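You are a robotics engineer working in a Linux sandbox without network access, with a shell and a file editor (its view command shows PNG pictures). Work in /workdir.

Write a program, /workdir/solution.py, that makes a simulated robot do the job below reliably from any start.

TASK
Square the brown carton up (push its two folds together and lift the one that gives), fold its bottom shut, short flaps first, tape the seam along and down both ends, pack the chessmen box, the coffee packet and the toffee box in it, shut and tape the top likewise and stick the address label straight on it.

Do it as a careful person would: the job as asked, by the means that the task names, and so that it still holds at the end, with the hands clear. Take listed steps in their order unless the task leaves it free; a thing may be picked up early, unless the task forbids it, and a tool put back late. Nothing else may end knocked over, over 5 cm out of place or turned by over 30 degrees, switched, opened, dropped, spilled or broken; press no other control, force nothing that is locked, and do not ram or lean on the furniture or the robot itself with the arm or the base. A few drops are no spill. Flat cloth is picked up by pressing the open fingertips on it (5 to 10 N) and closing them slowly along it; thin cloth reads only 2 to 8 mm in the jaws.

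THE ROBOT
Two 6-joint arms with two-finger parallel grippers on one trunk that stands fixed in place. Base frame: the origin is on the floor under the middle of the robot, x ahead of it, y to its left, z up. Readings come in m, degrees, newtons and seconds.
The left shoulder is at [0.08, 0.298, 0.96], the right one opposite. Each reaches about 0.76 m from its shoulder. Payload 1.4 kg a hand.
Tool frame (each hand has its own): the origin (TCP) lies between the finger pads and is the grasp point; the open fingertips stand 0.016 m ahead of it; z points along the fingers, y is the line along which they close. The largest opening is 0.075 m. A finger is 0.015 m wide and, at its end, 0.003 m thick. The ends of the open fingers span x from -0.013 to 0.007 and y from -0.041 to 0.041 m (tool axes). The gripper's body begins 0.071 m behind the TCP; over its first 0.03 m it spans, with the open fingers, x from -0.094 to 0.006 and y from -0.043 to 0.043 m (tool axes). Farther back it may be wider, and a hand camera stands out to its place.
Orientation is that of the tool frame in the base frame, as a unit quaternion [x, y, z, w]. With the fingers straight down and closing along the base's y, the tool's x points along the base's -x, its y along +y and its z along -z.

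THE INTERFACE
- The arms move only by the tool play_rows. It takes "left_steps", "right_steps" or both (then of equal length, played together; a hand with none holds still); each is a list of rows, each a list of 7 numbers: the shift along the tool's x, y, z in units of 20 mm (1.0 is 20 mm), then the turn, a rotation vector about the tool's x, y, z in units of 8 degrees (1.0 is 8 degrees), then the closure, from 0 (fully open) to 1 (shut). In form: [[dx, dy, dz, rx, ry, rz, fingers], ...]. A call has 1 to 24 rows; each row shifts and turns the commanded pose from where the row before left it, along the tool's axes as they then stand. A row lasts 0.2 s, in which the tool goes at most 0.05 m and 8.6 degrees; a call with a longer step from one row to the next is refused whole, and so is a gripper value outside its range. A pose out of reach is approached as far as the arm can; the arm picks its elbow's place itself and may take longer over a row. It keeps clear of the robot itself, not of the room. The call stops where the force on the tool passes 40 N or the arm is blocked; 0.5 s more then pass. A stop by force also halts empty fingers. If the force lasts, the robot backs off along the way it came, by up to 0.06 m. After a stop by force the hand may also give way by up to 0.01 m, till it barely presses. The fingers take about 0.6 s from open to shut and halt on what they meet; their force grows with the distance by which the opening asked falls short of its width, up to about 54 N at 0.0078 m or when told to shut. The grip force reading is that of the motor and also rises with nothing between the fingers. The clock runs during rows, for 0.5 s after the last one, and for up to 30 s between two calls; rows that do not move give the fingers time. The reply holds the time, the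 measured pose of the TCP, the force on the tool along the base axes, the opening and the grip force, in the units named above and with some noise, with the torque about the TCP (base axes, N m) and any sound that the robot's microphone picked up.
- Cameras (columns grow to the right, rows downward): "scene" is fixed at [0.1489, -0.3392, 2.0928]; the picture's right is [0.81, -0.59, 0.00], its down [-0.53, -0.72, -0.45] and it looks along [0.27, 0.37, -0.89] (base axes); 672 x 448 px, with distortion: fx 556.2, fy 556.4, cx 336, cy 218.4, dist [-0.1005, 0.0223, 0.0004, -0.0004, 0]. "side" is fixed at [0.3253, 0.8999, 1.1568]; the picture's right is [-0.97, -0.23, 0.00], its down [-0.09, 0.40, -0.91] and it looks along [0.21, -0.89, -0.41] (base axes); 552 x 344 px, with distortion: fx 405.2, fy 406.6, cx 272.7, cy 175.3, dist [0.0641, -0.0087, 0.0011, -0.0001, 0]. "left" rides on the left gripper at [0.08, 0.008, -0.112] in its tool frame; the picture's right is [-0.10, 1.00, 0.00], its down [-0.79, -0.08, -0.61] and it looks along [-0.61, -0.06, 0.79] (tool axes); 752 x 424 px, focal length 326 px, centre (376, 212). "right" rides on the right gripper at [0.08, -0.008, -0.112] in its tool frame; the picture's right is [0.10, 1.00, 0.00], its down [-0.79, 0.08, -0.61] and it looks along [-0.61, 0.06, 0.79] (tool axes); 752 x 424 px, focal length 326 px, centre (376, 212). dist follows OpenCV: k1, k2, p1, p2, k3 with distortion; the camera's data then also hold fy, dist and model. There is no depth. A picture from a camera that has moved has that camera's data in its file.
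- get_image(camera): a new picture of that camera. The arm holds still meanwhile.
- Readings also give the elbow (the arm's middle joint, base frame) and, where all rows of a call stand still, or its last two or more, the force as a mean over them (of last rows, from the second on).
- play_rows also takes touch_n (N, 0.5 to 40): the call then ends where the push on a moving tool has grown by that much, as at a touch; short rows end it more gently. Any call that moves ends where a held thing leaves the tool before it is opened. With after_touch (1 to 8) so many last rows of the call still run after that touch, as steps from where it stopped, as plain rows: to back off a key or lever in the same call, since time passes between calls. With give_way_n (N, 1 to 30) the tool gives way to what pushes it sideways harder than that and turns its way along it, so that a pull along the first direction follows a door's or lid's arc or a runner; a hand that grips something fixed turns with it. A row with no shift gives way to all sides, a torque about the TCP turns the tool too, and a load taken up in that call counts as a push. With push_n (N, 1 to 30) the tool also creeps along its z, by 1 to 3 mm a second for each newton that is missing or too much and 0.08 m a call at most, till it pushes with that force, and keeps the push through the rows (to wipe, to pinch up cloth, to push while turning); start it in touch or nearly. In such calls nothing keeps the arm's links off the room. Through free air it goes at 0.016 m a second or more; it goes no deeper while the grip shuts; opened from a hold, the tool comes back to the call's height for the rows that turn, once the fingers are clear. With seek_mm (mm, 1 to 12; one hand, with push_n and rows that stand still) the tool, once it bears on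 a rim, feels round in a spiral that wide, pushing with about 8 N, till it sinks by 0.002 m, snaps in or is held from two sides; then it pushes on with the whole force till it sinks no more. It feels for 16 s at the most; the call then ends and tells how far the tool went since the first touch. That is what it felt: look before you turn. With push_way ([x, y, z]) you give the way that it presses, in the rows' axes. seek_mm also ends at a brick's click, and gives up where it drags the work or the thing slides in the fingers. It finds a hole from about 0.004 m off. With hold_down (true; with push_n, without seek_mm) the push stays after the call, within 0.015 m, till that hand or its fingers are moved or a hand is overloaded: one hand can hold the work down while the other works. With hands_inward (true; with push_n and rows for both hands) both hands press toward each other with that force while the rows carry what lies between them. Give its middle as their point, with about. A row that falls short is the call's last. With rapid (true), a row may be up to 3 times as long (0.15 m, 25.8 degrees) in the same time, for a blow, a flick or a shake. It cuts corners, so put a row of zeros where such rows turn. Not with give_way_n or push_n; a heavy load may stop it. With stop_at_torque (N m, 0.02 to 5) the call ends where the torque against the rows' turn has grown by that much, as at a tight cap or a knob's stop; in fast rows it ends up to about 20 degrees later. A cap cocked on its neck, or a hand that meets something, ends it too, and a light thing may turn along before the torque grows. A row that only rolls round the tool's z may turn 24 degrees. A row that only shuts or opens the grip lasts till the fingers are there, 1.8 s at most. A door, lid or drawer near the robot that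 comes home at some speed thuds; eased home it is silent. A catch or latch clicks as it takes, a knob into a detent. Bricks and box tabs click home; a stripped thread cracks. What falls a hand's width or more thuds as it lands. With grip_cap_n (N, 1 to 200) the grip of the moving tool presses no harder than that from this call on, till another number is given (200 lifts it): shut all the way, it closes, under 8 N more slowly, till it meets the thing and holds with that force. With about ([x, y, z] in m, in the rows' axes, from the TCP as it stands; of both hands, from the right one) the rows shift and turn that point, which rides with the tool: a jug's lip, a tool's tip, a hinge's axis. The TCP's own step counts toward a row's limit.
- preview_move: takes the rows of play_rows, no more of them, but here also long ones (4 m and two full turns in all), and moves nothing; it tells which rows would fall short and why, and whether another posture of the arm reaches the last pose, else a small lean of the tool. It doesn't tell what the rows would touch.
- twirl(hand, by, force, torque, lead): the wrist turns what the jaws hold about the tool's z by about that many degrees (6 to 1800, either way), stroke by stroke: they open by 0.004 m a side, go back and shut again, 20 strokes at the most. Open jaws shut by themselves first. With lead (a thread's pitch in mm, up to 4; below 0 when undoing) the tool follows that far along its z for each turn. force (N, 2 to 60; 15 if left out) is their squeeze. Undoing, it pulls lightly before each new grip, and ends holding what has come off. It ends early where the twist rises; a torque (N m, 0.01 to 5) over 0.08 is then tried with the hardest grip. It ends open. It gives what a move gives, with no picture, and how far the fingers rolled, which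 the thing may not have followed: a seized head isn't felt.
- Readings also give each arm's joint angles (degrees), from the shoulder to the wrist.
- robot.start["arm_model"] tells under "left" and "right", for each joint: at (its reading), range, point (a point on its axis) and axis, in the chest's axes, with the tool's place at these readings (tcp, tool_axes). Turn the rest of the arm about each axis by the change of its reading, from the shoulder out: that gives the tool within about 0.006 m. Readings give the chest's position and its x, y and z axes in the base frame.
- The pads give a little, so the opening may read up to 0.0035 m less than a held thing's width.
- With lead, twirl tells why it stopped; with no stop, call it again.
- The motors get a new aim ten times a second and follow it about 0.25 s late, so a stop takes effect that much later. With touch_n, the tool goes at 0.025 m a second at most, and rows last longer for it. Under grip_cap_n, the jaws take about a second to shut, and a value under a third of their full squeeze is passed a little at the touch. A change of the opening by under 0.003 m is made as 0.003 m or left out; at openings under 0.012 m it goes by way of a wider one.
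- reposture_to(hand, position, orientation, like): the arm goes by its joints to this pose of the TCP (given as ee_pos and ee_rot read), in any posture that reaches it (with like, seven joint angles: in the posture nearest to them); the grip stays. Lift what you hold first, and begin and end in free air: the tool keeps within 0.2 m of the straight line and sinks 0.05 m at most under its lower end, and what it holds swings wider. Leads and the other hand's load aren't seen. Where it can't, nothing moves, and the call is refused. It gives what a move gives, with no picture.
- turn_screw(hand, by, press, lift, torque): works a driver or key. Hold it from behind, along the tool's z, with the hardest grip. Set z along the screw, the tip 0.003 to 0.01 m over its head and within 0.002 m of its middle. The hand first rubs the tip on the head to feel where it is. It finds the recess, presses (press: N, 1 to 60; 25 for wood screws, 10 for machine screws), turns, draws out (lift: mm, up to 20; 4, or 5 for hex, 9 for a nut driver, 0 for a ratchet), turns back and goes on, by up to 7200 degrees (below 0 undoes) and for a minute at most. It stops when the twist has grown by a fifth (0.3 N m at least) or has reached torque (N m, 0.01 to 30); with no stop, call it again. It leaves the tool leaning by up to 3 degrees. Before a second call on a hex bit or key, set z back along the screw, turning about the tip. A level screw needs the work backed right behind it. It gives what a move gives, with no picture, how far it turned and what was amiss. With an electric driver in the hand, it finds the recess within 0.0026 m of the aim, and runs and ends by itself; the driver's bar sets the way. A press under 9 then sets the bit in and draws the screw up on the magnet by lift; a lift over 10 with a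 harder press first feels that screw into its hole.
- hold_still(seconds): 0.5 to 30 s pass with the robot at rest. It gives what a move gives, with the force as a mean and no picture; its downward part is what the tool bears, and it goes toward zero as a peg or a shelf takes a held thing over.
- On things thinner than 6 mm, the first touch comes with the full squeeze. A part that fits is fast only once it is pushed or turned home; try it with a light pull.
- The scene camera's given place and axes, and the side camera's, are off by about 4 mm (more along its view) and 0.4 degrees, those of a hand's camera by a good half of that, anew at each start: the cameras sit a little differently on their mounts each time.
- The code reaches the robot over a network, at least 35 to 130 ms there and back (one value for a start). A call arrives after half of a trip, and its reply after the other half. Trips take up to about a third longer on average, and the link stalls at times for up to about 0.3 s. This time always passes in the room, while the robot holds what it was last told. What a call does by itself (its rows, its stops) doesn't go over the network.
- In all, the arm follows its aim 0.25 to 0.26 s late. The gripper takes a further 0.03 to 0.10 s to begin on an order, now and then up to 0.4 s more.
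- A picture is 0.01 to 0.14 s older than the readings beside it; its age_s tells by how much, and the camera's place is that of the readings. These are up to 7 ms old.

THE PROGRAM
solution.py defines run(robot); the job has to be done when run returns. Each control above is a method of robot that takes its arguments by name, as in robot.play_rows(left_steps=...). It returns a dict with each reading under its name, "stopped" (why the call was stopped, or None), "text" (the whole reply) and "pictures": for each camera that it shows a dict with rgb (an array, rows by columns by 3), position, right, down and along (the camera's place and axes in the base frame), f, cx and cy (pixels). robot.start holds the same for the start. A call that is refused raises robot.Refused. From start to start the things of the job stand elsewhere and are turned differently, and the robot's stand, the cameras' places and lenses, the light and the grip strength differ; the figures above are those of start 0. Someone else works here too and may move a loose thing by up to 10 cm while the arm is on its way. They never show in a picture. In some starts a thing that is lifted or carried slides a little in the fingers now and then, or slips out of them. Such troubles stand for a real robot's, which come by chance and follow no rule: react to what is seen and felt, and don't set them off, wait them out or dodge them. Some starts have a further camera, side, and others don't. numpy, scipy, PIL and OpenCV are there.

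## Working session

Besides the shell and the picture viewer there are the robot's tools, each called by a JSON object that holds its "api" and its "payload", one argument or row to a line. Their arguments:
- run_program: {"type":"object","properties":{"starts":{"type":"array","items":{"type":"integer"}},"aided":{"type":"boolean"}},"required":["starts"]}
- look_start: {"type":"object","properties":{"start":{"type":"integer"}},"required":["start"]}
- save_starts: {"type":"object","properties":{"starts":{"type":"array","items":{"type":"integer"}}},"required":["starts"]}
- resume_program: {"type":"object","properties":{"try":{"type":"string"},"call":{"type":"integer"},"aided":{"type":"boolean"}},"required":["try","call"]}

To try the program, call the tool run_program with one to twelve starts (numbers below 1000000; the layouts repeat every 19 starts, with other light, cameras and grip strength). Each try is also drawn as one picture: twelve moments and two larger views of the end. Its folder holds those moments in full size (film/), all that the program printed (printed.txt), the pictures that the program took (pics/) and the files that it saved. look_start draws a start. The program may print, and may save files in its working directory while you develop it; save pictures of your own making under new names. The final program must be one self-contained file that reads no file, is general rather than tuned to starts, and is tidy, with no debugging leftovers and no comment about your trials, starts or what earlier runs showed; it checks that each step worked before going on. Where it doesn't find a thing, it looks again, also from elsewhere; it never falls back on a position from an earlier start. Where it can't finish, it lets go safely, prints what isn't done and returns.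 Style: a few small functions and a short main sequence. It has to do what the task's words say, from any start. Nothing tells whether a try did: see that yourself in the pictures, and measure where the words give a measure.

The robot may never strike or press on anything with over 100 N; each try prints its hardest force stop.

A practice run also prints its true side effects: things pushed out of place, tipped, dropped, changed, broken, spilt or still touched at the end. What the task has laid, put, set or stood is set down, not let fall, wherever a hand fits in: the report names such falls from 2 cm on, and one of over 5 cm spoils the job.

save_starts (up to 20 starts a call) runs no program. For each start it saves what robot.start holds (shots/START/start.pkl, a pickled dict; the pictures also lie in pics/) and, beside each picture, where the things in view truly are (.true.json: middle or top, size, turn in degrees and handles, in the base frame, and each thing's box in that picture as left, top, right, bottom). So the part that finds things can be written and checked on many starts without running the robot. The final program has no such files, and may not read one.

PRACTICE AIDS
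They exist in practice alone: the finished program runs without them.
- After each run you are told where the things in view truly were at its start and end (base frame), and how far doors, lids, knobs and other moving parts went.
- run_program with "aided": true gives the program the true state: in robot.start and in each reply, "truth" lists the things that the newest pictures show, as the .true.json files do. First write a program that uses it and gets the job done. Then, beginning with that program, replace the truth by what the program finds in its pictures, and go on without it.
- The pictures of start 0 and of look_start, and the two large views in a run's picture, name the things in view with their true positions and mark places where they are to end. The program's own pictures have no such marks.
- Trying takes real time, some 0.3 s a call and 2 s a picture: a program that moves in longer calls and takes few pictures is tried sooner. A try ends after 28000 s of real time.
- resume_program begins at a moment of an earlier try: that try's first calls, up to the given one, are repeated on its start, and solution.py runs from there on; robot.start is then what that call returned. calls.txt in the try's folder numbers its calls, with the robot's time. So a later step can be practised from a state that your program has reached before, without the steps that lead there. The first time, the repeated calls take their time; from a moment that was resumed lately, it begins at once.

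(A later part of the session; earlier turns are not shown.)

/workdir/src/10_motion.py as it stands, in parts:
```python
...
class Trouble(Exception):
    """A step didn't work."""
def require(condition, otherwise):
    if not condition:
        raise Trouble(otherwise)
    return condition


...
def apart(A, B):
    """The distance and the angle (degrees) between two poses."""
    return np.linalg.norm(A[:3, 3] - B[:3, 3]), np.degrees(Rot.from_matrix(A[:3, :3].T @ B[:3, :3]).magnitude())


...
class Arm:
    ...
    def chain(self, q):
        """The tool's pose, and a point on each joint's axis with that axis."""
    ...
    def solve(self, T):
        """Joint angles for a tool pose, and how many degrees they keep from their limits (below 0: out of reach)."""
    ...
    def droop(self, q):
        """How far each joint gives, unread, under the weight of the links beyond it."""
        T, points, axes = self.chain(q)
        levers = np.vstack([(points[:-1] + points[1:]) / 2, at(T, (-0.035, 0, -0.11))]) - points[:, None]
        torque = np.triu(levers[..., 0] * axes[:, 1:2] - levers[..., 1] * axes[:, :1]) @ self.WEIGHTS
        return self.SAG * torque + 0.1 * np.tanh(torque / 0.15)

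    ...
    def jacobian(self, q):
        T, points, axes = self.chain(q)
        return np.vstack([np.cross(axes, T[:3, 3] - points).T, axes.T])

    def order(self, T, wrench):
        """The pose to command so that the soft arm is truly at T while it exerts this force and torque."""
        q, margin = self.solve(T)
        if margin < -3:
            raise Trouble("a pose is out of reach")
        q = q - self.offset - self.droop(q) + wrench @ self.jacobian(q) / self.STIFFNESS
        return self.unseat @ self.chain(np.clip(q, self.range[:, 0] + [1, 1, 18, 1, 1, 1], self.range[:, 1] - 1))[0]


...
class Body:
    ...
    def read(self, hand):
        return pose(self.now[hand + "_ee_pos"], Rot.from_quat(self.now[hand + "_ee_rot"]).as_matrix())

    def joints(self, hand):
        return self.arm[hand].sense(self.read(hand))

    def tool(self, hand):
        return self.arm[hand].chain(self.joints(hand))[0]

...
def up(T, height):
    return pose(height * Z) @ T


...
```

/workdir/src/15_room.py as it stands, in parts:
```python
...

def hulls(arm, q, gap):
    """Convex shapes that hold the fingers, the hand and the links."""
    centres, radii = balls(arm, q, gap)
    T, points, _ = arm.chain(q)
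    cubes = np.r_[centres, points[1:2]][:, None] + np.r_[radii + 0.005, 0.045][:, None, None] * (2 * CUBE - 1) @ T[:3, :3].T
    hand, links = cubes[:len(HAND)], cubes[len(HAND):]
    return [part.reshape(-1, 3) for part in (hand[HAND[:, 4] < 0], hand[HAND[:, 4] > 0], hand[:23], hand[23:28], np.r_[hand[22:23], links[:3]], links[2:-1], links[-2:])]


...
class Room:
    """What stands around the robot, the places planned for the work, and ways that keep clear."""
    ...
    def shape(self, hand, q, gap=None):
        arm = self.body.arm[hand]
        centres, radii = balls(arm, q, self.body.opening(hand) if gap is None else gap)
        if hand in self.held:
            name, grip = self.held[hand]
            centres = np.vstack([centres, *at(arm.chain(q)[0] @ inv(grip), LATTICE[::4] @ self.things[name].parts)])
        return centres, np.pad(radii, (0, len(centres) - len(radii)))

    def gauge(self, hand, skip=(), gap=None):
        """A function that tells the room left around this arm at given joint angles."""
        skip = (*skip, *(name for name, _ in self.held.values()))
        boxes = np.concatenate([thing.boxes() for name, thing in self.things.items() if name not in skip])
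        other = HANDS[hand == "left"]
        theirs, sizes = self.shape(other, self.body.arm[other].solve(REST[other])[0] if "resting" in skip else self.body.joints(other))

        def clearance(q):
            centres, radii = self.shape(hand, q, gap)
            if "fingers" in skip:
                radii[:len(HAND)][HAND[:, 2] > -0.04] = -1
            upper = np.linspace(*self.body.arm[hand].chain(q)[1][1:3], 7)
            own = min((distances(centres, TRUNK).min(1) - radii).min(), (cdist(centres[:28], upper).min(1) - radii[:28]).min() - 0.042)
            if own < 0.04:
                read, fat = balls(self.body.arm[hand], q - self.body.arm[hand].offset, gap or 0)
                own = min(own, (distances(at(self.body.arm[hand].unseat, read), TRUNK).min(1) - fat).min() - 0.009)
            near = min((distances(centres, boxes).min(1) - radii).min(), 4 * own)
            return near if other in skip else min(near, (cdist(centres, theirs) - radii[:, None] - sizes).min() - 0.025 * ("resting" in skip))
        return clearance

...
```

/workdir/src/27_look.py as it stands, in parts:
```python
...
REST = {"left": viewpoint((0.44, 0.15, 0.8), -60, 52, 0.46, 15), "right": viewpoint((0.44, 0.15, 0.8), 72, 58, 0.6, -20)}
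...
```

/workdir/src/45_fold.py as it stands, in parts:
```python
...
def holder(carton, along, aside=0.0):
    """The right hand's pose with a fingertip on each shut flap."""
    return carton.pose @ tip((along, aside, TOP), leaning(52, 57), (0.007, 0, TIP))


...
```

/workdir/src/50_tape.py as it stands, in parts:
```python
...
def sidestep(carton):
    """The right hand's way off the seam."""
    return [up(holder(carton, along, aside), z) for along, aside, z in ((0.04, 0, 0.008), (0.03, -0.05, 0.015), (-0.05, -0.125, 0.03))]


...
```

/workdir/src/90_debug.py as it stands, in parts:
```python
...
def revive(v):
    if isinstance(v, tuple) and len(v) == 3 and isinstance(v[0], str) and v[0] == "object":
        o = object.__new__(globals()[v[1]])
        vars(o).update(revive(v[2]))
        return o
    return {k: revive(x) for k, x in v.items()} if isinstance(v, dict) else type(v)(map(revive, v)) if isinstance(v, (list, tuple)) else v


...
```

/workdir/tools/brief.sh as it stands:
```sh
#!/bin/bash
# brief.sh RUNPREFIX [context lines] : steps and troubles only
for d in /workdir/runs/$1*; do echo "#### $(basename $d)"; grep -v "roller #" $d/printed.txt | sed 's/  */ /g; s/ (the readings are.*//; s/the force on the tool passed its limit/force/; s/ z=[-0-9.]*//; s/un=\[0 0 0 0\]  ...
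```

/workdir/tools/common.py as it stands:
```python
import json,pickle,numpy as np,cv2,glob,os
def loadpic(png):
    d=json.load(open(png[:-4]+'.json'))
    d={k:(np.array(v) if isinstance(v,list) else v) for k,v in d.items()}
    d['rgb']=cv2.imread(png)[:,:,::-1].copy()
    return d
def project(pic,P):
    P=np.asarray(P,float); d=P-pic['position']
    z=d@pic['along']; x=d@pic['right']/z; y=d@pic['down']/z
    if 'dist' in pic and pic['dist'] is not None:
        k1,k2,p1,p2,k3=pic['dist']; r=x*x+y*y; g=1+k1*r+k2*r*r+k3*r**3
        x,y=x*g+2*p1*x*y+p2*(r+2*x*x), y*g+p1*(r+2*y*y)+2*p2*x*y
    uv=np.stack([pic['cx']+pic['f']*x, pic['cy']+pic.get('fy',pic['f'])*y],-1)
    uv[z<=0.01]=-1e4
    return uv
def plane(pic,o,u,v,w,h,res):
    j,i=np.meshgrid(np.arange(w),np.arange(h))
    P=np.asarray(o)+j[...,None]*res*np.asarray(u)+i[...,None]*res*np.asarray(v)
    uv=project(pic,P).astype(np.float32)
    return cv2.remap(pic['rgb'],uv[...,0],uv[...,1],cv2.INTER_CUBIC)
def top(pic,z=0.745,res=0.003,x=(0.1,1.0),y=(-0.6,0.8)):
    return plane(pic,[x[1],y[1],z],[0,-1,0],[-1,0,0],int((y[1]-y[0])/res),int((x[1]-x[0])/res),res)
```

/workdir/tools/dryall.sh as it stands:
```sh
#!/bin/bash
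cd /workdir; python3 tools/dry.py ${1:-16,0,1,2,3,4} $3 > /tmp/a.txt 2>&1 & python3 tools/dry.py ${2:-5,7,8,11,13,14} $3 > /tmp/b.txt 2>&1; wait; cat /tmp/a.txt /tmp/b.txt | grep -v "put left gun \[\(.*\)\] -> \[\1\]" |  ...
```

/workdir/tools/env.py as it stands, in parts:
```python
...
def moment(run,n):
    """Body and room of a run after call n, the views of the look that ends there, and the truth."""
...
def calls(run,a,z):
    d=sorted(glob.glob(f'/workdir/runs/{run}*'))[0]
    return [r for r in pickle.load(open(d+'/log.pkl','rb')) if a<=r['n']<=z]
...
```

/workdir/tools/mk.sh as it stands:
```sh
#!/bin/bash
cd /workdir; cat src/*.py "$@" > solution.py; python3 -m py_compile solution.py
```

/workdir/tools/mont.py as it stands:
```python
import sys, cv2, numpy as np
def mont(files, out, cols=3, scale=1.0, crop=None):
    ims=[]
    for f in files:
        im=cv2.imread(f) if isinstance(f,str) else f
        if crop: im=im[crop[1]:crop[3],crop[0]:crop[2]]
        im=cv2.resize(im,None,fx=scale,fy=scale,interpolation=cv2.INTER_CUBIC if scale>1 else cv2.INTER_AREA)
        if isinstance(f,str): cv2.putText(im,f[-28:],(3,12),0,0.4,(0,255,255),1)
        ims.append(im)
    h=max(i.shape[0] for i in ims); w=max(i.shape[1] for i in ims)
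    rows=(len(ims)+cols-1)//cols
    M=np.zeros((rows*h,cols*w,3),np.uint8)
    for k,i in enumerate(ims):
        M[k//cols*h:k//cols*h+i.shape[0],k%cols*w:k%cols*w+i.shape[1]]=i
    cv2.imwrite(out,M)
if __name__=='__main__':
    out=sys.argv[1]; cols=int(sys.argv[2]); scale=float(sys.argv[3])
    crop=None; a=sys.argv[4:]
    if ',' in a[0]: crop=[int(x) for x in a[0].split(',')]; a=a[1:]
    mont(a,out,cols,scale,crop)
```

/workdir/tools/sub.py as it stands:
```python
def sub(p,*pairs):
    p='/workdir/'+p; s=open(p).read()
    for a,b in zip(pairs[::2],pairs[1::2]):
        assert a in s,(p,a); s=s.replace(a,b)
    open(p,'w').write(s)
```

```bash
cd /workdir; sed -i 's/|^flat|^place//; s/|Error|/|^[A-Za-z]*Error|/' tools/brief.sh; f(){ sed 's/  */ /g; s/ z=[-0-9.]*//; s/un=\[[^]]*\] //' | cut -c1-150; }; sed -n '/== 5/,/#289/p' runs/084_start68/printed.txt | f | grep -v "see #" | cut -c1-120; sed -n '/#150/,/== 4/p' runs/084_start83/printed.txt | f | head -14; cat > /tmp/a.py <<'E'
exec(open('/workdir/tools/env.py').read())
b,room,V,T=moment('084_start68',289); c=room.things['carton']; print(c)
for T in [*sidestep(c),up(holder(c,-0.02),0.03),holder(c,-0.02)]: print(b.arm['right'].solve(T))
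st=revive(pickle.load(open('/workdir/runs/084_start93/state5.pkl','rb'))); b=object.__new__(Body); vars(b).update(st['body']); room=Room(b); vars(room).update(st['room'])
b.now=calls('084_start93',242,242)[0]
A,ra=room.shape('left',b.joints('left')); B,rb=room.shape('right',b.joints('right')); D=cdist(A,B)-ra[:,None]-rb; print(D.min(),np.unravel_index(D.argmin(),D.shape),b.now['left_elbow'],b.now['right_elbow'],b.tool('left')[:3,3],b.tool('right')[:3,3], b.joints('left'))
E
python3 /tmp/a.py
```

```text
== 5 shut and tape the bottom #219 t=396 cpu=38
 held #233 [0.454 0.095 0.866] yaw=44.1 a=90 ov=[1 0 0 0] | r [2 0 1] 0d F=[-2 -1 -1] o=2.5 
 flap 1 #243 [0.45 0.103 0.867] yaw=45.8 a=87 ov=[-2 86 0 0] | l [12 -7 -1] 3d F=[ 7 -3 5] o=0.0 | r [0 4 2] 1d F=[-2 2 
 flap 1 #244 [0.456 0.104 0.866] yaw=45.1 a=84 ov=[-12 153 0 0] | l [ 13 -13 7] 4d F=[-9 -4 7] o=0.0 | r [1 2 1] 1d F=[-
 flap 3 #248 [0.459 0.1 0.866] yaw=43.2 a=87 ov=[ 0 95 0 102] | l [ 0 -5 -2] 1d F=[-4 -1 2] o=0.0 | r [4 0 1] 1d F=[2 3 
 astride #252 [0.46 0.102 0.866] yaw=43.9 a=89 ov=[ 0 94 0 92] | l [-1 0 -2] 1d F=[0 0 1] o=0.0 | r [4 0 4] 1d F=[-6 -5 
 started #253 [0.469 0.097 0.866] yaw=44.0 a=87 ov=[ 4 94 53 93] | l [-6 5 -9] 2d F=[-3 4 8] o=0.0 | r [ 8 -3 2] 1d F=[-
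 flap 2 #254 [0.467 0.099 0.866] yaw=44.0 a=87 ov=[ 3 94 90 93] | l [ 0 -1 -3] 0d F=[2 0 8] o=0.0 | r [ 6 -2 3] 1d F=[-4
 again #257 [0.467 0.1 0.866] yaw=44.0 a=87 ov=[ 2 94 90 94] | l [-1 0 -8] 1d F=[ 0 0 18] o=0.0 | r [ 6 -2 2] 1d F=[-2 -
 shut #266 [0.461 0.105 0.865] yaw=43.6 a=88 ov=[90 94 90 90] | l [ 0 -1 -3] 0d F=[5 1 0] o=0.0 | r [ 1 -2 -13] 1d F=[-1
 gripped #280 | l [-1 -1 -2] 0d F=[-2 -4 2] o=21.8 | r [ 0 -2 -13] 1d F=[-1 0 19] o=75.0 
 gun in hand [ 2.1 -0. -4.7 0.2 -0.9 -0. ] 0.9
 roller #285 [-120 3 -47] [-7 2 -6] true -125 1 -46 s85 c[-2 1 0] o=21.8 rip
 roller #286 [-120 3 -14] [-5 0 -8] true -126 3 -13 s84 c[-2 1 0] o=21.8 rip
 roller #287 [-111 0 14] [-1 3 -8] true -114 -1 16 s82 c[-2 1 0] o=21.8 
 roller #288 [-85 -2 13] [ 1 -3 0] true -88 -3 15 s76 c[-2 1 0] o=21.8 
 roller #289 [-85 -1 7] [ 0 1 11] true -86 -2 15 s76 c[-2 -3 0] o=21.8 rip
 (7, 22) #150 [0.411 0.143 0.754] yaw=-81.2 a=8 ov=[0 0 0 0] | l [-1 -8 4] 2d F=[-7 22 8] o=0.0 | r [ 2 13 6] 4d F=[ -3 -22 2] o=74.9 
Trouble: stopped in row 9 (left hand): the force on the tool passed its limit at 40 N (the readings are from after the stop); the commanded pose is no
 at step/square/open_up/push/pair/move/play #151 [0.0, 74.6] 
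 see #163 carton met=0.98/5 [0.409 0.143 0.746] yaw=-81.5 a=2 ov=[0 0 1 0] err=[0 4 0] -0.1 a-0
 see #163 chessm met=1.17/1 [ 0.511 -0.298 0.761] yaw=-15 err=[5 4 0] -6.1
 see #169 carton met=1.04/1 [0.408 0.146 0.746] yaw=-81.3 a=2 ov=[0 0 1 0] err=[-1 6 0] 0.1 a-0
 (2, 6) #175 [0.409 0.146 0.747] yaw=-81.0 a=3 ov=[0 0 0 0] | l [ 0 -1 3] 1d F=[-1 7 8] o=0.0 | r [1 8 6] 2d F=[-4 -5 1] o=74.9 
 span 0.3624 0.0011
 (7, 22) #176 [0.409 0.146 0.753] yaw=-80.8 a=7 ov=[0 0 0 0] | l [ 0 -7 4] 2d F=[-2 24 8] o=0.0 | r [ 1 13 6] 3d F=[ -1 -23 3] o=74.9 
 (30, 8) #177 [0.408 0.151 0.779] yaw=-80.7 a=27 ov=[0 0 0 0] | l [ 0 -4 1] 1d F=[-4 5 -2] o=0.0 | r [ 2 3 -1] 1d F=[-3 -8 -1] o=74.9 
 (100, 4) #178 [0.406 0.15 0.822] yaw=-82.1 a=106 ov=[0 0 0 0] | l [1 1 1] 0d F=[ 3 6 -2] o=0.0 | r [-3 6 7] 2d F=[-7 -7 8] o=74.2 
 on top #180 [0.408 0.145 0.817] yaw=-82.4 a=102 ov=[0 0 0 0] | l [ 0 1 -1] 0d F=[ 2 1 -2] o=0.0 | r [8 1 3] 3d F=[-2 0 12] o=74.2 
 over #184 [0.4 0.159 0.796] yaw=-79.8 a=135 ov=[0 0 0 0] | r [-3 -1 -6] 1d F=[-2 0 10] o=74.2 
 see #191 carton met=0.96/5 [0.409 0.114 0.818] yaw=-80.1 a=92 ov=[0 0 0 0] err=[0 4 0] -0.2 a-1
[0.464 0.105 0.866] yaw=44.1 z=1.00 a=88 un=[0 0 0 0] ov=[90 90 90 90]
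(array([ 34.4308,  60.6871,  34.3714,  49.1672,  42.3197, -45.1225]), np.float64(7.354096797909021))
(array([ 29.0502,  69.8926,  13.7573,  65.7911,  39.3715, -52.0107]), np.float64(-3.937512035868002))
(array([ 18.196 ,  50.0667,  46.6889,  65.8451,  34.9199, -68.4666]), np.float64(20.388284660339593))
(array([ 33.2347,  40.0454,  66.3051,  38.9614,  41.6296, -46.5833]), np.float64(40.53802545805053))
(array([ 33.2433,  40.7691,  71.9422,  32.5927,  41.6345, -46.5727]), np.float64(40.54288268348987))
0.0749042642654226 (np.int64(28), np.int64(91)) [0.043, 0.383, 1.202] [0.2251, -0.15, 1.129] [ 0.2102 -0.0269  1.1874] [0.4375 0.1544 0.9217] [ 78.2127 -23.346  107.0475  22.3782 123.6318  16.8658]
```

```bash
cd /workdir; cat > /tmp/e.py <<'E'
exec(open('/workdir/tools/sub.py').read())
sub('src/10_motion.py','''        q, margin = self.solve(T)
        if margin < -3:
            raise Trouble("a pose is out of reach")
        q = q - self.offset - self.droop(q) + wrench @ self.jacobian(q) / self.STIFFNESS
        return self.unseat @ self.chain(np.clip(q, self.range[:, 0] + [1, 1, 18, 1, 1, 1], self.range[:, 1] - 1))[0]''',
'''        q, margin = self.solve(T)
        limits = self.range.T + [[1, 1, 18, 1, 1, 1], [-1] * 6]
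        require(margin > 0 or np.less(apart(self.chain(np.clip(q, *limits + self.offset))[0], T), (0.016, 6)).all(), "a pose is out of reach")
        q = q - self.offset - self.droop(q) + wrench @ self.jacobian(q) / self.STIFFNESS
        return self.unseat @ self.chain(np.clip(q, *limits))[0]''')
sub('src/15_room.py','''        theirs, sizes = self.shape(other, self.body.arm[other].solve(REST[other])[0] if "resting" in skip else self.body.joints(other))
''','''        posture = self.body.arm[other].solve(REST[other])[0] if "resting" in skip else self.body.joints(other)
        theirs, sizes = map(np.concatenate, zip(self.shape(other, posture), (upper_arm(self.body.arm[other], posture), [0.07] * 7)))
''','''            upper = np.linspace(*self.body.arm[hand].chain(q)[1][1:3], 7)
''','''            upper = upper_arm(self.body.arm[hand], q)
''','''def hulls(arm, q, gap):''','''def upper_arm(arm, q):
    return np.linspace(*arm.chain(q)[1][1:3], 7)


def hulls(arm, q, gap):''')
sub('src/50_tape.py','(0.03, -0.05, 0.015)','(0.025, -0.05, 0.015)')
E
python3 /tmp/e.py; tools/mk.sh; timeout 560 tools/dryall.sh 11,7 8,13 | tr ';' '\n' | grep -E "##|Trouble|Error|room=|arms=|Not done" | cut -c1-120
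```

```text
## 11
 8 pack the chess 4s room=2(r fetch:63/drag:95) 
 9 pack the coffe 3s room=4(r shift:40/pick:52) 
 12 stick the labe 1s room=-33(r address:174/take_label:110) 
## 7
 12 stick the labe 2s arms=19(ready_label:86/push_feeder:73) room=-37(l address:174/take_label:110) 
## 8
 12 stick the labe 1s room=-33(r address:174/take_label:110) 
## 13
 12 stick the labe 3s room=-37(l address:174/take_label:110) 
```

{"api": "run_program", "payload": {
  "starts": [66,68,71,76,80,81,83,84,86,88,89,93],
  "aided": true
}}

```text
start 66: the program ran to its end; ended at 1217 s after 742 calls; force stops 0; side effects: none; picture: runs/085_start66/film.png
truly, at the start (base frame, m): brown carton middle [0.375, 0.19, 0.742], turned -90.0 degrees; chessmen box middle [0.55, -0.141, 0.761], turned 102.0 degrees; brown carton inside top [0.33, 0.19, 0.818], turned -90.0 degrees; coffee packet middle [0.464, -0.29, 0.76], turned -82.0 degrees; toffee box middle [0.575, 0.021, 0.757], turned -106.0 degrees; address label middle [0.305, -0.255, 0.815], turned -90.0 degrees; brown carton right bottom flap middle [0.29, 0.005, 0.744], turned to -0.0 degrees (shut 90.0, open 0.0); label feeder middle [0.331, -0.255, 0.777], turned -90.0 degrees; brown carton right wall middle [0.375, 0.005, 0.744], turned to 2.0 degrees (shut 90.0, open 0.0); brown carton back bottom flap middle [0.286, 0.04, 0.751], turned to 0.0 degrees (shut 90.0, open 0.0); brown carton back wall middle [0.375, 0.04, 0.751], turned to 178.0 degrees (shut 90.0, open 0.0); brown carton back top flap middle [0.464, 0.04, 0.751], turned to 0.0 degrees (shut 90.0, open 0.0); brown carton front bottom flap middle [0.286, 0.19, 0.742], turned to 0.0 degrees (shut 90.0, open 0.0); brown carton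 left bottom flap middle [0.29, 0.225, 0.748], turned to 0.0 degrees (shut 90.0, open 0.0); brown carton left wall middle [0.375, 0.225, 0.748], turned to 2.0 degrees (shut 90.0, open 0.0); brown carton front top flap middle [0.464, 0.19, 0.742], turned to 0.0 degrees (shut 90.0, open 0.0)
truly, at the end (base frame, m): brown carton middle [0.44, 0.053, 0.792], turned -163.0 degrees; address label middle [0.395, 0.149, 0.845], turned -76.0 degrees; brown carton back top flap middle [0.4, 0.161, 0.843], turned to 90.3 degrees (shut 90.0, open 0.0); brown carton back wall middle [0.388, 0.198, 0.792], turned to 92.6 degrees (shut 90.0, open 0.0); label feeder middle [0.33, -0.258, 0.777], turned -86.0 degrees; brown carton right top flap middle [0.343, 0.105, 0.839], turned to 90.0 degrees (shut 90.0, open 0.0); red tape gun middle [0.454, 0.443, 0.769], turned 10.0 degrees; brown carton left top flap middle [0.485, 0.146, 0.839], turned to 90.9 degrees (shut 90.0, open 0.0); brown carton front top flap middle [0.429, 0.089, 0.843], turned to 90.3 degrees (shut 90.0, open 0.0); brown carton right wall middle [0.307, 0.092, 0.792], turned to 87.4 degrees (shut 90.0, open 0.0); brown carton back bottom flap middle [0.4, 0.161, 0.742], turned to 90.0 degrees (shut 90.0, open 0.0); brown carton left wall middle [0.521, 0.159, 0.792], turned to 87.4 degrees (shut 90.0, open 0.0)
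truly, parts that move: brown carton right bottom flap turns from 90 (shut) to 0 (open) degrees: -0 at the start, -0 to 96.6 on the way, 89.7 at the end; brown carton right wall turns from 90 (shut) to 0 (open) degrees: 2 at the start, 2 to 135 on the way, 87.4 at the end; brown carton back bottom flap turns from 90 (shut) to 0 (open) degrees: 0 at the start, -11.3 to 90.4 on the way, 90 at the end; brown carton back wall turns from 90 (shut) to 0 (open) degrees: 178 at the start, 45 to 178 on the way, 92.6 at the end; brown carton back top flap turns from 90 (shut) to 0 (open) degrees: 0 at the start, -3.9 to 90.4 on the way, 90.3 at the end; brown carton front bottom flap turns from 90 (shut) to 0 (open) degrees: 0 at the start, 0 to 90.4 on the way, 90 at the end; brown carton left bottom flap turns from 90 (shut) to 0 (open) degrees: 0 at the start, 0 to 151 on the way, 89.7 at the end; brown carton left wall turns from 90 (shut) to 0 (open) degrees: 2 at the start, 2 to 135 on the way, 87.4 at the end

start 68: the program ran to its end; ended at 1461 s after 842 calls; force stops 0; side effects: none; picture: runs/085_start68/film.png
truly, at the start (base frame, m): brown carton middle [0.525, 0.29, 0.742], turned -90.0 degrees; chessmen box middle [0.776, -0.11, 0.761], turned -76.0 degrees; brown carton inside top [0.48, 0.29, 0.818], turned -90.0 degrees; coffee packet middle [0.633, -0.195, 0.76], turned -89.0 degrees; toffee box middle [0.748, 0.07, 0.757], turned -9.0 degrees; address label middle [0.455, -0.155, 0.815], turned -90.0 degrees; brown carton front bottom flap middle [0.436, 0.29, 0.742], turned to 0.0 degrees (shut 90.0, open 0.0); brown carton back bottom flap middle [0.436, 0.14, 0.751], turned to 0.0 degrees (shut 90.0, open 0.0); brown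 carton left bottom flap middle [0.44, 0.325, 0.748], turned to 0.0 degrees (shut 90.0, open 0.0); brown carton right bottom flap middle [0.44, 0.105, 0.744], turned to -0.0 degrees (shut 90.0, open 0.0); brown carton back wall middle [0.525, 0.14, 0.751], turned to 178.0 degrees (shut 90.0, open 0.0); brown carton left wall middle [0.525, 0.325, 0.748], turned to 2.0 degrees (shut 90.0, open 0.0); brown carton right wall middle [0.525, 0.105, 0.744], turned to 2.0 degrees (shut 90.0, open 0.0); label feeder middle [0.481, -0.155, 0.777], turned -90.0 degrees; brown carton left top flap middle [0.61, 0.325, 0.748], turned to 0.0 degrees (shut 90.0, open 0.0); brown carton front top flap middle [0.614, 0.29, 0.742], turned to 0.0 degrees (shut 90.0, open 0.0)
truly, at the end (base frame, m): brown carton middle [0.508, 0.054, 0.792], turned -136.0 degrees; address label middle [0.472, 0.088, 0.845], turned -47.0 degrees; brown carton back top flap middle [0.423, 0.133, 0.843], turned to 90.3 degrees (shut 90.0, open 0.0); brown carton back wall middle [0.397, 0.161, 0.792], turned to 92.5 degrees (shut 90.0, open 0.0); brown carton left top flap middle [0.507, 0.158, 0.835], turned to 96.0 degrees (shut 90.0, open 0.0); label feeder middle [0.481, -0.155, 0.777], turned -90.0 degrees; brown carton right top flap middle [0.398, 0.058, 0.839], turned to 90.0 degrees (shut 90.0, open 0.0); brown carton left wall middle [0.533, 0.185, 0.792], turned to 87.5 degrees (shut 90.0, open 0.0); brown carton front top flap middle [0.481, 0.082, 0.843], turned to 90.3 degrees (shut 90.0, open 0.0); brown carton right wall middle [0.372, 0.03, 0.792], turned to 87.5 degrees (shut 90.0, open 0.0)
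truly, parts that move: brown carton front bottom flap turns from 90 (shut) to 0 (open) degrees: 0 at the start, 0 to 90.4 on the way, 90.2 at the end; brown carton back bottom flap turns from 90 (shut) to 0 (open) degrees: 0 at the start, -11.9 to 90.3 on the way, 90 at the end; brown carton left bottom flap turns from 90 (shut) to 0 (open) degrees: 0 at the start, 0 to 154.8 on the way, 89.7 at the end; brown carton right bottom flap turns from 90 (shut) to 0 (open) degrees: -0 at the start, -0 to 98.9 on the way, 89.7 at the end; brown carton back wall turns from 90 (shut) to 0 (open) degrees: 178 at the start, 45 to 178 on the way, 92.5 at the end; brown carton left wall turns from 90 (shut) to 0 (open) degrees: 2 at the start, 2 to 135 on the way, 87.5 at the end; brown carton right wall turns from 90 (shut) to 0 (open) degrees: 2 at the start, 2 to 135 on the way, 87.5 at the end; brown carton left top flap turns from 90 (shut) to 0 (open) degrees: 0 at the start, 0 to 158.8 on the way, 96 at the end

start 71: the program ran to its end; ended at 1627 s after 1007 calls; force stops 0; side effects: none; picture: runs/085_start71/film.png
truly, at the start (base frame, m): brown carton middle [0.356, 0.195, 0.742], turned -103.0 degrees; chessmen box middle [0.469, -0.153, 0.761], turned 91.0 degrees; brown carton inside top [0.313, 0.205, 0.818], turned -103.0 degrees; coffee packet middle [0.48, -0.323, 0.76], turned 38.0 degrees; toffee box middle [0.509, 0.021, 0.757], turned -3.0 degrees; address label middle [0.23, -0.177, 0.815], turned -94.0 degrees; brown carton left wall middle [0.364, 0.229, 0.748], turned to 2.0 degrees (shut 90.0, open 0.0); brown carton left bottom flap middle [0.282, 0.249, 0.748], turned to 0.0 degrees (shut 90.0, open 0.0); brown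 carton front bottom flap middle [0.27, 0.215, 0.742], turned to 0.0 degrees (shut 90.0, open 0.0); brown carton left top flap middle [0.447, 0.21, 0.748], turned to 0.0 degrees (shut 90.0, open 0.0); brown carton front top flap middle [0.443, 0.175, 0.742], turned to 0.0 degrees (shut 90.0, open 0.0); brown carton back wall middle [0.322, 0.049, 0.751], turned to 178.0 degrees (shut 90.0, open 0.0); brown carton back bottom flap middle [0.236, 0.07, 0.751], turned to 0.0 degrees (shut 90.0, open 0.0); brown carton back top flap middle [0.408, 0.029, 0.751], turned to 0.0 degrees (shut 90.0, open 0.0); brown carton right wall middle [0.314, 0.015, 0.744], turned to 2.0 degrees (shut 90.0, open 0.0); brown carton right bottom flap middle [0.231, 0.034, 0.744], turned to -0.0 degrees (shut 90.0, open 0.0)
truly, at the end (base frame, m): brown carton middle [0.469, 0.06, 0.792], turned -160.0 degrees; address label middle [0.246, -0.202, 0.815], turned -89.0 degrees; brown carton back top flap middle [0.424, 0.166, 0.843], turned to 90.3 degrees (shut 90.0, open 0.0); brown carton back wall middle [0.411, 0.202, 0.792], turned to 92.6 degrees (shut 90.0, open 0.0); label feeder middle [0.272, -0.202, 0.777], turned -89.0 degrees; brown carton right top flap middle [0.37, 0.107, 0.839], turned to 90.0 degrees (shut 90.0, open 0.0); brown carton left top flap middle [0.51, 0.155, 0.839], turned to 90.1 degrees (shut 90.0, open 0.0); red tape gun middle [0.294, 0.574, 0.769], turned -10.0 degrees; brown carton front top flap middle [0.456, 0.096, 0.843], turned to 90.3 degrees (shut 90.0, open 0.0); brown carton right wall middle [0.335, 0.093, 0.792], turned to 87.4 degrees (shut 90.0, open 0.0); brown carton back bottom flap middle [0.424, 0.166, 0.742], turned to 90.0 degrees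 (shut 90.0, open 0.0); brown carton left wall middle [0.545, 0.169, 0.792], turned to 87.4 degrees (shut 90.0, open 0.0)
truly, parts that move: brown carton left wall turns from 90 (shut) to 0 (open) degrees: 2 at the start, 2 to 135 on the way, 87.4 at the end; brown carton left bottom flap turns from 90 (shut) to 0 (open) degrees: 0 at the start, 0 to 146.5 on the way, 89.7 at the end; brown carton front bottom flap turns from 90 (shut) to 0 (open) degrees: 0 at the start, -0.1 to 90.3 on the way, 90 at the end; brown carton left top flap turns from 90 (shut) to 0 (open) degrees: 0 at the start, 0 to 149.3 on the way, 90.1 at the end; brown carton front top flap turns from 90 (shut) to 0 (open) degrees: 0 at the start, -9.6 to 90.3 on the way, 90.3 at the end; brown carton back wall turns from 90 (shut) to 0 (open) degrees: 178 at the start, 45 to 178 on the way, 92.6 at the end; brown carton back bottom flap turns from 90 (shut) to 0 (open) degrees: 0 at the start, -11.5 to 90.3 on the way, 90 at the end; brown carton back top flap turns from 90 (shut) to 0 (open) degrees: 0 at the start, 0 to 90.4 on the way, 90.3 at the end

start 76: the program ran to its end; ended at 1131 s after 677 calls; force stops 0; side effects: coffee packet was let fall 3 cm into its place; picture: runs/085_start76/film.png
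truly, at the start (base frame, m): brown carton middle [0.493, 0.303, 0.742], turned -106.0 degrees; chessmen box middle [0.646, -0.042, 0.761], turned -18.0 degrees; brown carton inside top [0.45, 0.316, 0.818], turned -106.0 degrees; coffee packet middle [0.642, -0.203, 0.76], turned 158.0 degrees; toffee box middle [0.681, 0.186, 0.757], turned -172.0 degrees; address label middle [0.438, -0.089, 0.815], turned -84.0 degrees; brown carton front bottom flap middle [0.408, 0.328, 0.742], turned to 0.0 degrees (shut 90.0, open 0.0); brown carton left bottom flap middle [0.421, 0.361, 0.748], turned to 0.0 degrees (shut 90.0, open 0.0); brown carton back bottom flap middle [0.366, 0.184, 0.751], turned to 0.0 degrees (shut 90.0, open 0.0); brown carton left wall middle [0.503, 0.337, 0.748], turned to 2.0 degrees (shut 90.0, open 0.0); brown carton right bottom flap middle [0.36, 0.149, 0.744], turned to -0.0 degrees (shut 90.0, open 0.0); brown carton back wall middle [0.452, 0.159, 0.751], turned to 178.0 degrees (shut 90.0, open 0.0); brown carton right wall middle [0.442, 0.125, 0.744], turned to 2.0 degrees (shut 90.0, open 0.0); brown carton left top flap middle [0.585, 0.314, 0.748], turned to 0.0 degrees (shut 90.0, open 0.0); brown carton front top flap middle [0.579, 0.279, 0.742], turned to 0.0 degrees (shut 90.0, open 0.0); brown carton back top flap middle [0.537, 0.135, 0.751], turned to 0.0 degrees (shut 90.0, open 0.0)
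truly, at the end (base frame, m): brown carton middle [0.443, 0.198, 0.792], turned -132.0 degrees; chessmen box middle [0.346, 0.262, 0.768], turned -134.0 degrees; brown carton inside top [0.386, 0.249, 0.748], turned -132.0 degrees; coffee packet middle [0.407, 0.206, 0.766], turned -132.0 degrees; toffee box middle [0.681, 0.186, 0.757], turned -172.0 degrees; address label middle [0.438, -0.089, 0.815], turned -84.0 degrees; brown carton back top flap middle [0.325, 0.295, 0.881], turned to 0.8 degrees (shut 90.0, open 0.0); brown carton left top flap middle [0.458, 0.33, 0.877], turned to 1.3 degrees (shut 90.0, open 0.0); brown carton right top flap middle [0.31, 0.163, 0.877], turned to -0.0 degrees (shut 90.0, open 0.0); brown carton back wall middle [0.324, 0.296, 0.792], turned to 92.4 degrees (shut 90.0, open 0.0); brown carton front top flap middle [0.444, 0.198, 0.881], turned to -1.1 degrees (shut 90.0, open 0.0); brown carton left wall middle [0.458, 0.331, 0.792], turned to 87.6 degrees (shut 90.0, open 0.0); brown carton back bottom flap middle [0.353, 0.27, 0.742], turned to 90.1 degrees (shut 90.0, open 0.0); brown carton right wall middle [0.31, 0.163, 0.792], turned to 87.6 degrees (shut 90.0, open 0.0); brown carton left bottom flap middle [0.434, 0.301, 0.746], turned to 89.8 degrees (shut 90.0, open 0.0); brown carton right bottom flap middle [0.334, 0.193, 0.746], turned to 89.8 degrees (shut 90.0, open 0.0)
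truly, parts that move: brown carton front bottom flap turns from 90 (shut) to 0 (open) degrees: 0 at the start, -0.8 to 90.4 on the way, 90.1 at the end; brown carton left bottom flap turns from 90 (shut) to 0 (open) degrees: 0 at the start, 0 to 148.9 on the way, 89.8 at the end; brown carton back bottom flap turns from 90 (shut) to 0 (open) degrees: 0 at the start, -11.2 to 90.3 on the way, 90.1 at the end; brown carton left wall turns from 90 (shut) to 0 (open) degrees: 2 at the start, 2 to 135 on the way, 87.6 at the end; brown carton right bottom flap turns from 90 (shut) to 0 (open) degrees: -0 at the start, -0 to 96.9 on the way, 89.8 at the end; brown carton back wall turns from 90 (shut) to 0 (open) degrees: 178 at the start, 45 to 178 on the way, 92.4 at the end; brown carton right wall turns from 90 (shut) to 0 (open) degrees: 2 at the start, 2 to 135 on the way, 87.6 at the end; brown carton left top flap turns from 90 (shut) to 0 (open) degrees: 0 at the start, 0 to 2.9 on the way, 1.3 at the end

start 80: the program ran to its end; ended at 1250 s after 767 calls; force stops 0; side effects: none; picture: runs/085_start80/film.png
truly, at the start (base frame, m): brown carton middle [0.325, 0.24, 0.742], turned -90.0 degrees; chessmen box middle [0.47, -0.14, 0.761], turned 0.0 degrees; brown carton inside top [0.28, 0.24, 0.818], turned -90.0 degrees; coffee packet middle [0.452, -0.257, 0.76], turned 89.0 degrees; toffee box middle [0.553, -0.035, 0.757], turned 98.0 degrees; address label middle [0.255, -0.205, 0.815], turned -90.0 degrees; brown carton left wall middle [0.325, 0.275, 0.748], turned to 2.0 degrees (shut 90.0, open 0.0); brown carton left bottom flap middle [0.24, 0.275, 0.748], turned to 0.0 degrees (shut 90.0, open 0.0); brown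 carton front bottom flap middle [0.236, 0.24, 0.742], turned to 0.0 degrees (shut 90.0, open 0.0); brown carton left top flap middle [0.41, 0.275, 0.748], turned to 0.0 degrees (shut 90.0, open 0.0); brown carton front top flap middle [0.414, 0.24, 0.742], turned to 0.0 degrees (shut 90.0, open 0.0); brown carton back wall middle [0.325, 0.09, 0.751], turned to 178.0 degrees (shut 90.0, open 0.0); brown carton back bottom flap middle [0.236, 0.09, 0.751], turned to 0.0 degrees (shut 90.0, open 0.0); brown carton back top flap middle [0.414, 0.09, 0.751], turned to 0.0 degrees (shut 90.0, open 0.0); label feeder middle [0.281, -0.205, 0.777], turned -90.0 degrees; brown carton right top flap middle [0.41, 0.055, 0.744], turned to -0.0 degrees (shut 90.0, open 0.0)
truly, at the end (base frame, m): brown carton middle [0.489, 0.061, 0.792], turned -159.0 degrees; address label middle [0.442, 0.162, 0.845], turned -66.0 degrees; brown carton back top flap middle [0.442, 0.167, 0.843], turned to 90.3 degrees (shut 90.0, open 0.0); label feeder middle [0.291, -0.202, 0.777], turned -97.0 degrees; brown carton back wall middle [0.429, 0.203, 0.792], turned to 92.6 degrees (shut 90.0, open 0.0); brown carton right top flap middle [0.389, 0.107, 0.839], turned to 90.0 degrees (shut 90.0, open 0.0); red tape gun middle [0.404, 0.491, 0.769], turned 11.0 degrees; brown carton left top flap middle [0.528, 0.156, 0.838], turned to 91.7 degrees (shut 90.0, open 0.0); brown carton front top flap middle [0.475, 0.097, 0.843], turned to 90.3 degrees (shut 90.0, open 0.0); brown carton right wall middle [0.354, 0.093, 0.792], turned to 87.4 degrees (shut 90.0, open 0.0); brown carton back bottom flap middle [0.442, 0.167, 0.742], turned to 90.0 degrees (shut 90.0, open 0.0); brown carton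 left wall middle [0.563, 0.171, 0.792], turned to 87.4 degrees (shut 90.0, open 0.0)
truly, parts that move: brown carton left wall turns from 90 (shut) to 0 (open) degrees: 2 at the start, 2 to 135 on the way, 87.4 at the end; brown carton left bottom flap turns from 90 (shut) to 0 (open) degrees: 0 at the start, 0 to 147.5 on the way, 89.7 at the end; brown carton front bottom flap turns from 90 (shut) to 0 (open) degrees: 0 at the start, -0.1 to 90.3 on the way, 90 at the end; brown carton left top flap turns from 90 (shut) to 0 (open) degrees: 0 at the start, 0 to 151.8 on the way, 91.7 at the end; brown carton front top flap turns from 90 (shut) to 0 (open) degrees: 0 at the start, -10 to 90.4 on the way, 90.3 at the end; brown carton back wall turns from 90 (shut) to 0 (open) degrees: 178 at the start, 45 to 178 on the way, 92.6 at the end; brown carton back bottom flap turns from 90 (shut) to 0 (open) degrees: 0 at the start, -11 to 90.3 on the way, 90 at the end; brown carton back top flap turns from 90 (shut) to 0 (open) degrees: 0 at the start, 0 to 90.4 on the way, 90.3 at the end

start 81: the program ran to its end; ended at 915 s after 538 calls; force stops 10, the hardest at 48 N; side effects: gift coffee is still touched; parcel left top is still touched; picture: runs/085_start81/film.png
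truly, at the start (base frame, m): brown carton middle [0.331, 0.289, 0.742], turned -113.0 degrees; chessmen box middle [0.564, -0.134, 0.761], turned 157.0 degrees; brown carton inside top [0.29, 0.306, 0.818], turned -113.0 degrees; coffee packet middle [0.321, -0.343, 0.76], turned -177.0 degrees; toffee box middle [0.531, -0.004, 0.757], turned -156.0 degrees; address label middle [0.313, -0.091, 0.815], turned -98.0 degrees; brown carton left wall middle [0.344, 0.321, 0.748], turned to 2.0 degrees (shut 90.0, open 0.0); brown carton left top flap middle [0.423, 0.288, 0.748], turned to 0.0 degrees (shut 90.0, open 0.0); brown carton left bottom flap middle [0.266, 0.354, 0.748], turned to 0.0 degrees (shut 90.0, open 0.0); brown carton front top flap middle [0.413, 0.254, 0.742], turned to 0.0 degrees (shut 90.0, open 0.0); brown carton front bottom flap middle [0.249, 0.323, 0.742], turned to 0.0 degrees (shut 90.0, open 0.0); brown carton back wall middle [0.273, 0.151, 0.751], turned to 178.0 degrees (shut 90.0, open 0.0); brown carton back top flap middle [0.354, 0.116, 0.751], turned to 0.0 degrees (shut 90.0, open 0.0); brown carton back bottom flap middle [0.191, 0.185, 0.751], turned to 0.0 degrees (shut 90.0, open 0.0); red tape gun middle [0.366, 0.519, 0.769], turned 5.0 degrees; leaflet middle [0.65, 0.275, 0.873], turned -89.0 degrees
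truly, at the end (base frame, m): brown carton middle [0.284, -0.011, 0.793], turned 177.0 degrees; chessmen box middle [0.254, 0.094, 0.769], turned 175.0 degrees; coffee packet middle [0.328, 0.043, 0.805], turned 179.0 degrees; toffee box middle [0.44, -0.204, 0.757], turned -151.0 degrees; address label middle [0.313, -0.091, 0.815], turned -98.0 degrees; brown carton left wall middle [0.396, 0.061, 0.792], turned to 87.5 degrees (shut 90.0, open 0.0); brown carton left bottom flap middle [0.358, 0.061, 0.746], turned to 89.8 degrees (shut 90.0, open 0.0); brown carton front bottom flap middle [0.285, 0.027, 0.743], turned to 90.1 degrees (shut 90.0, open 0.0); brown carton left top flap middle [0.433, 0.061, 0.852], turned to -69.1 degrees (shut 90.0, open 0.0); brown carton front top flap middle [0.285, -0.012, 0.882], turned to -1.5 degrees (shut 90.0, open 0.0); brown carton back bottom flap middle [0.283, 0.105, 0.743], turned to 90.0 degrees (shut 90.0, open 0.0); brown carton back wall middle [0.285, 0.143, 0.794], turned to 92.5 degrees (shut 90.0, open 0.0); brown carton back top flap middle [0.286, 0.142, 0.882], turned to 1.2 degrees (shut 90.0, open 0.0); label feeder middle [0.339, -0.094, 0.777], turned -98.0 degrees; brown carton right bottom flap middle [0.211, 0.071, 0.747], turned to 89.8 degrees (shut 90.0, open 0.0); brown carton right wall middle [0.173, 0.071, 0.795], turned to 87.5 degrees (shut 90.0, open 0.0)
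truly, parts that move: brown carton left wall turns from 90 (shut) to 0 (open) degrees: 2 at the start, 2 to 135 on the way, 87.5 at the end; brown carton left top flap turns from 90 (shut) to 0 (open) degrees: 0 at the start, -70.2 to 1.9 on the way, -69.1 at the end; brown carton left bottom flap turns from 90 (shut) to 0 (open) degrees: 0 at the start, 0 to 148.2 on the way, 89.8 at the end; brown carton front top flap turns from 90 (shut) to 0 (open) degrees: 0 at the start, -6.5 to 7.1 on the way, -1.5 at the end; brown carton front bottom flap turns from 90 (shut) to 0 (open) degrees: 0 at the start, -1.6 to 90.3 on the way, 90.1 at the end; brown carton back wall turns from 90 (shut) to 0 (open) degrees: 178 at the start, 45 to 178 on the way, 92.5 at the end; brown carton back top flap turns from 90 (shut) to 0 (open) degrees: 0 at the start, -3.7 to 3.3 on the way, 1.2 at the end; brown carton back bottom flap turns from 90 (shut) to 0 (open) degrees: 0 at the start, -11.6 to 90.3 on the way, 90 at the end

start 83: the program ran to its end; ended at 1248 s after 745 calls; force stops 0; side effects: none; picture: runs/085_start83/film.png
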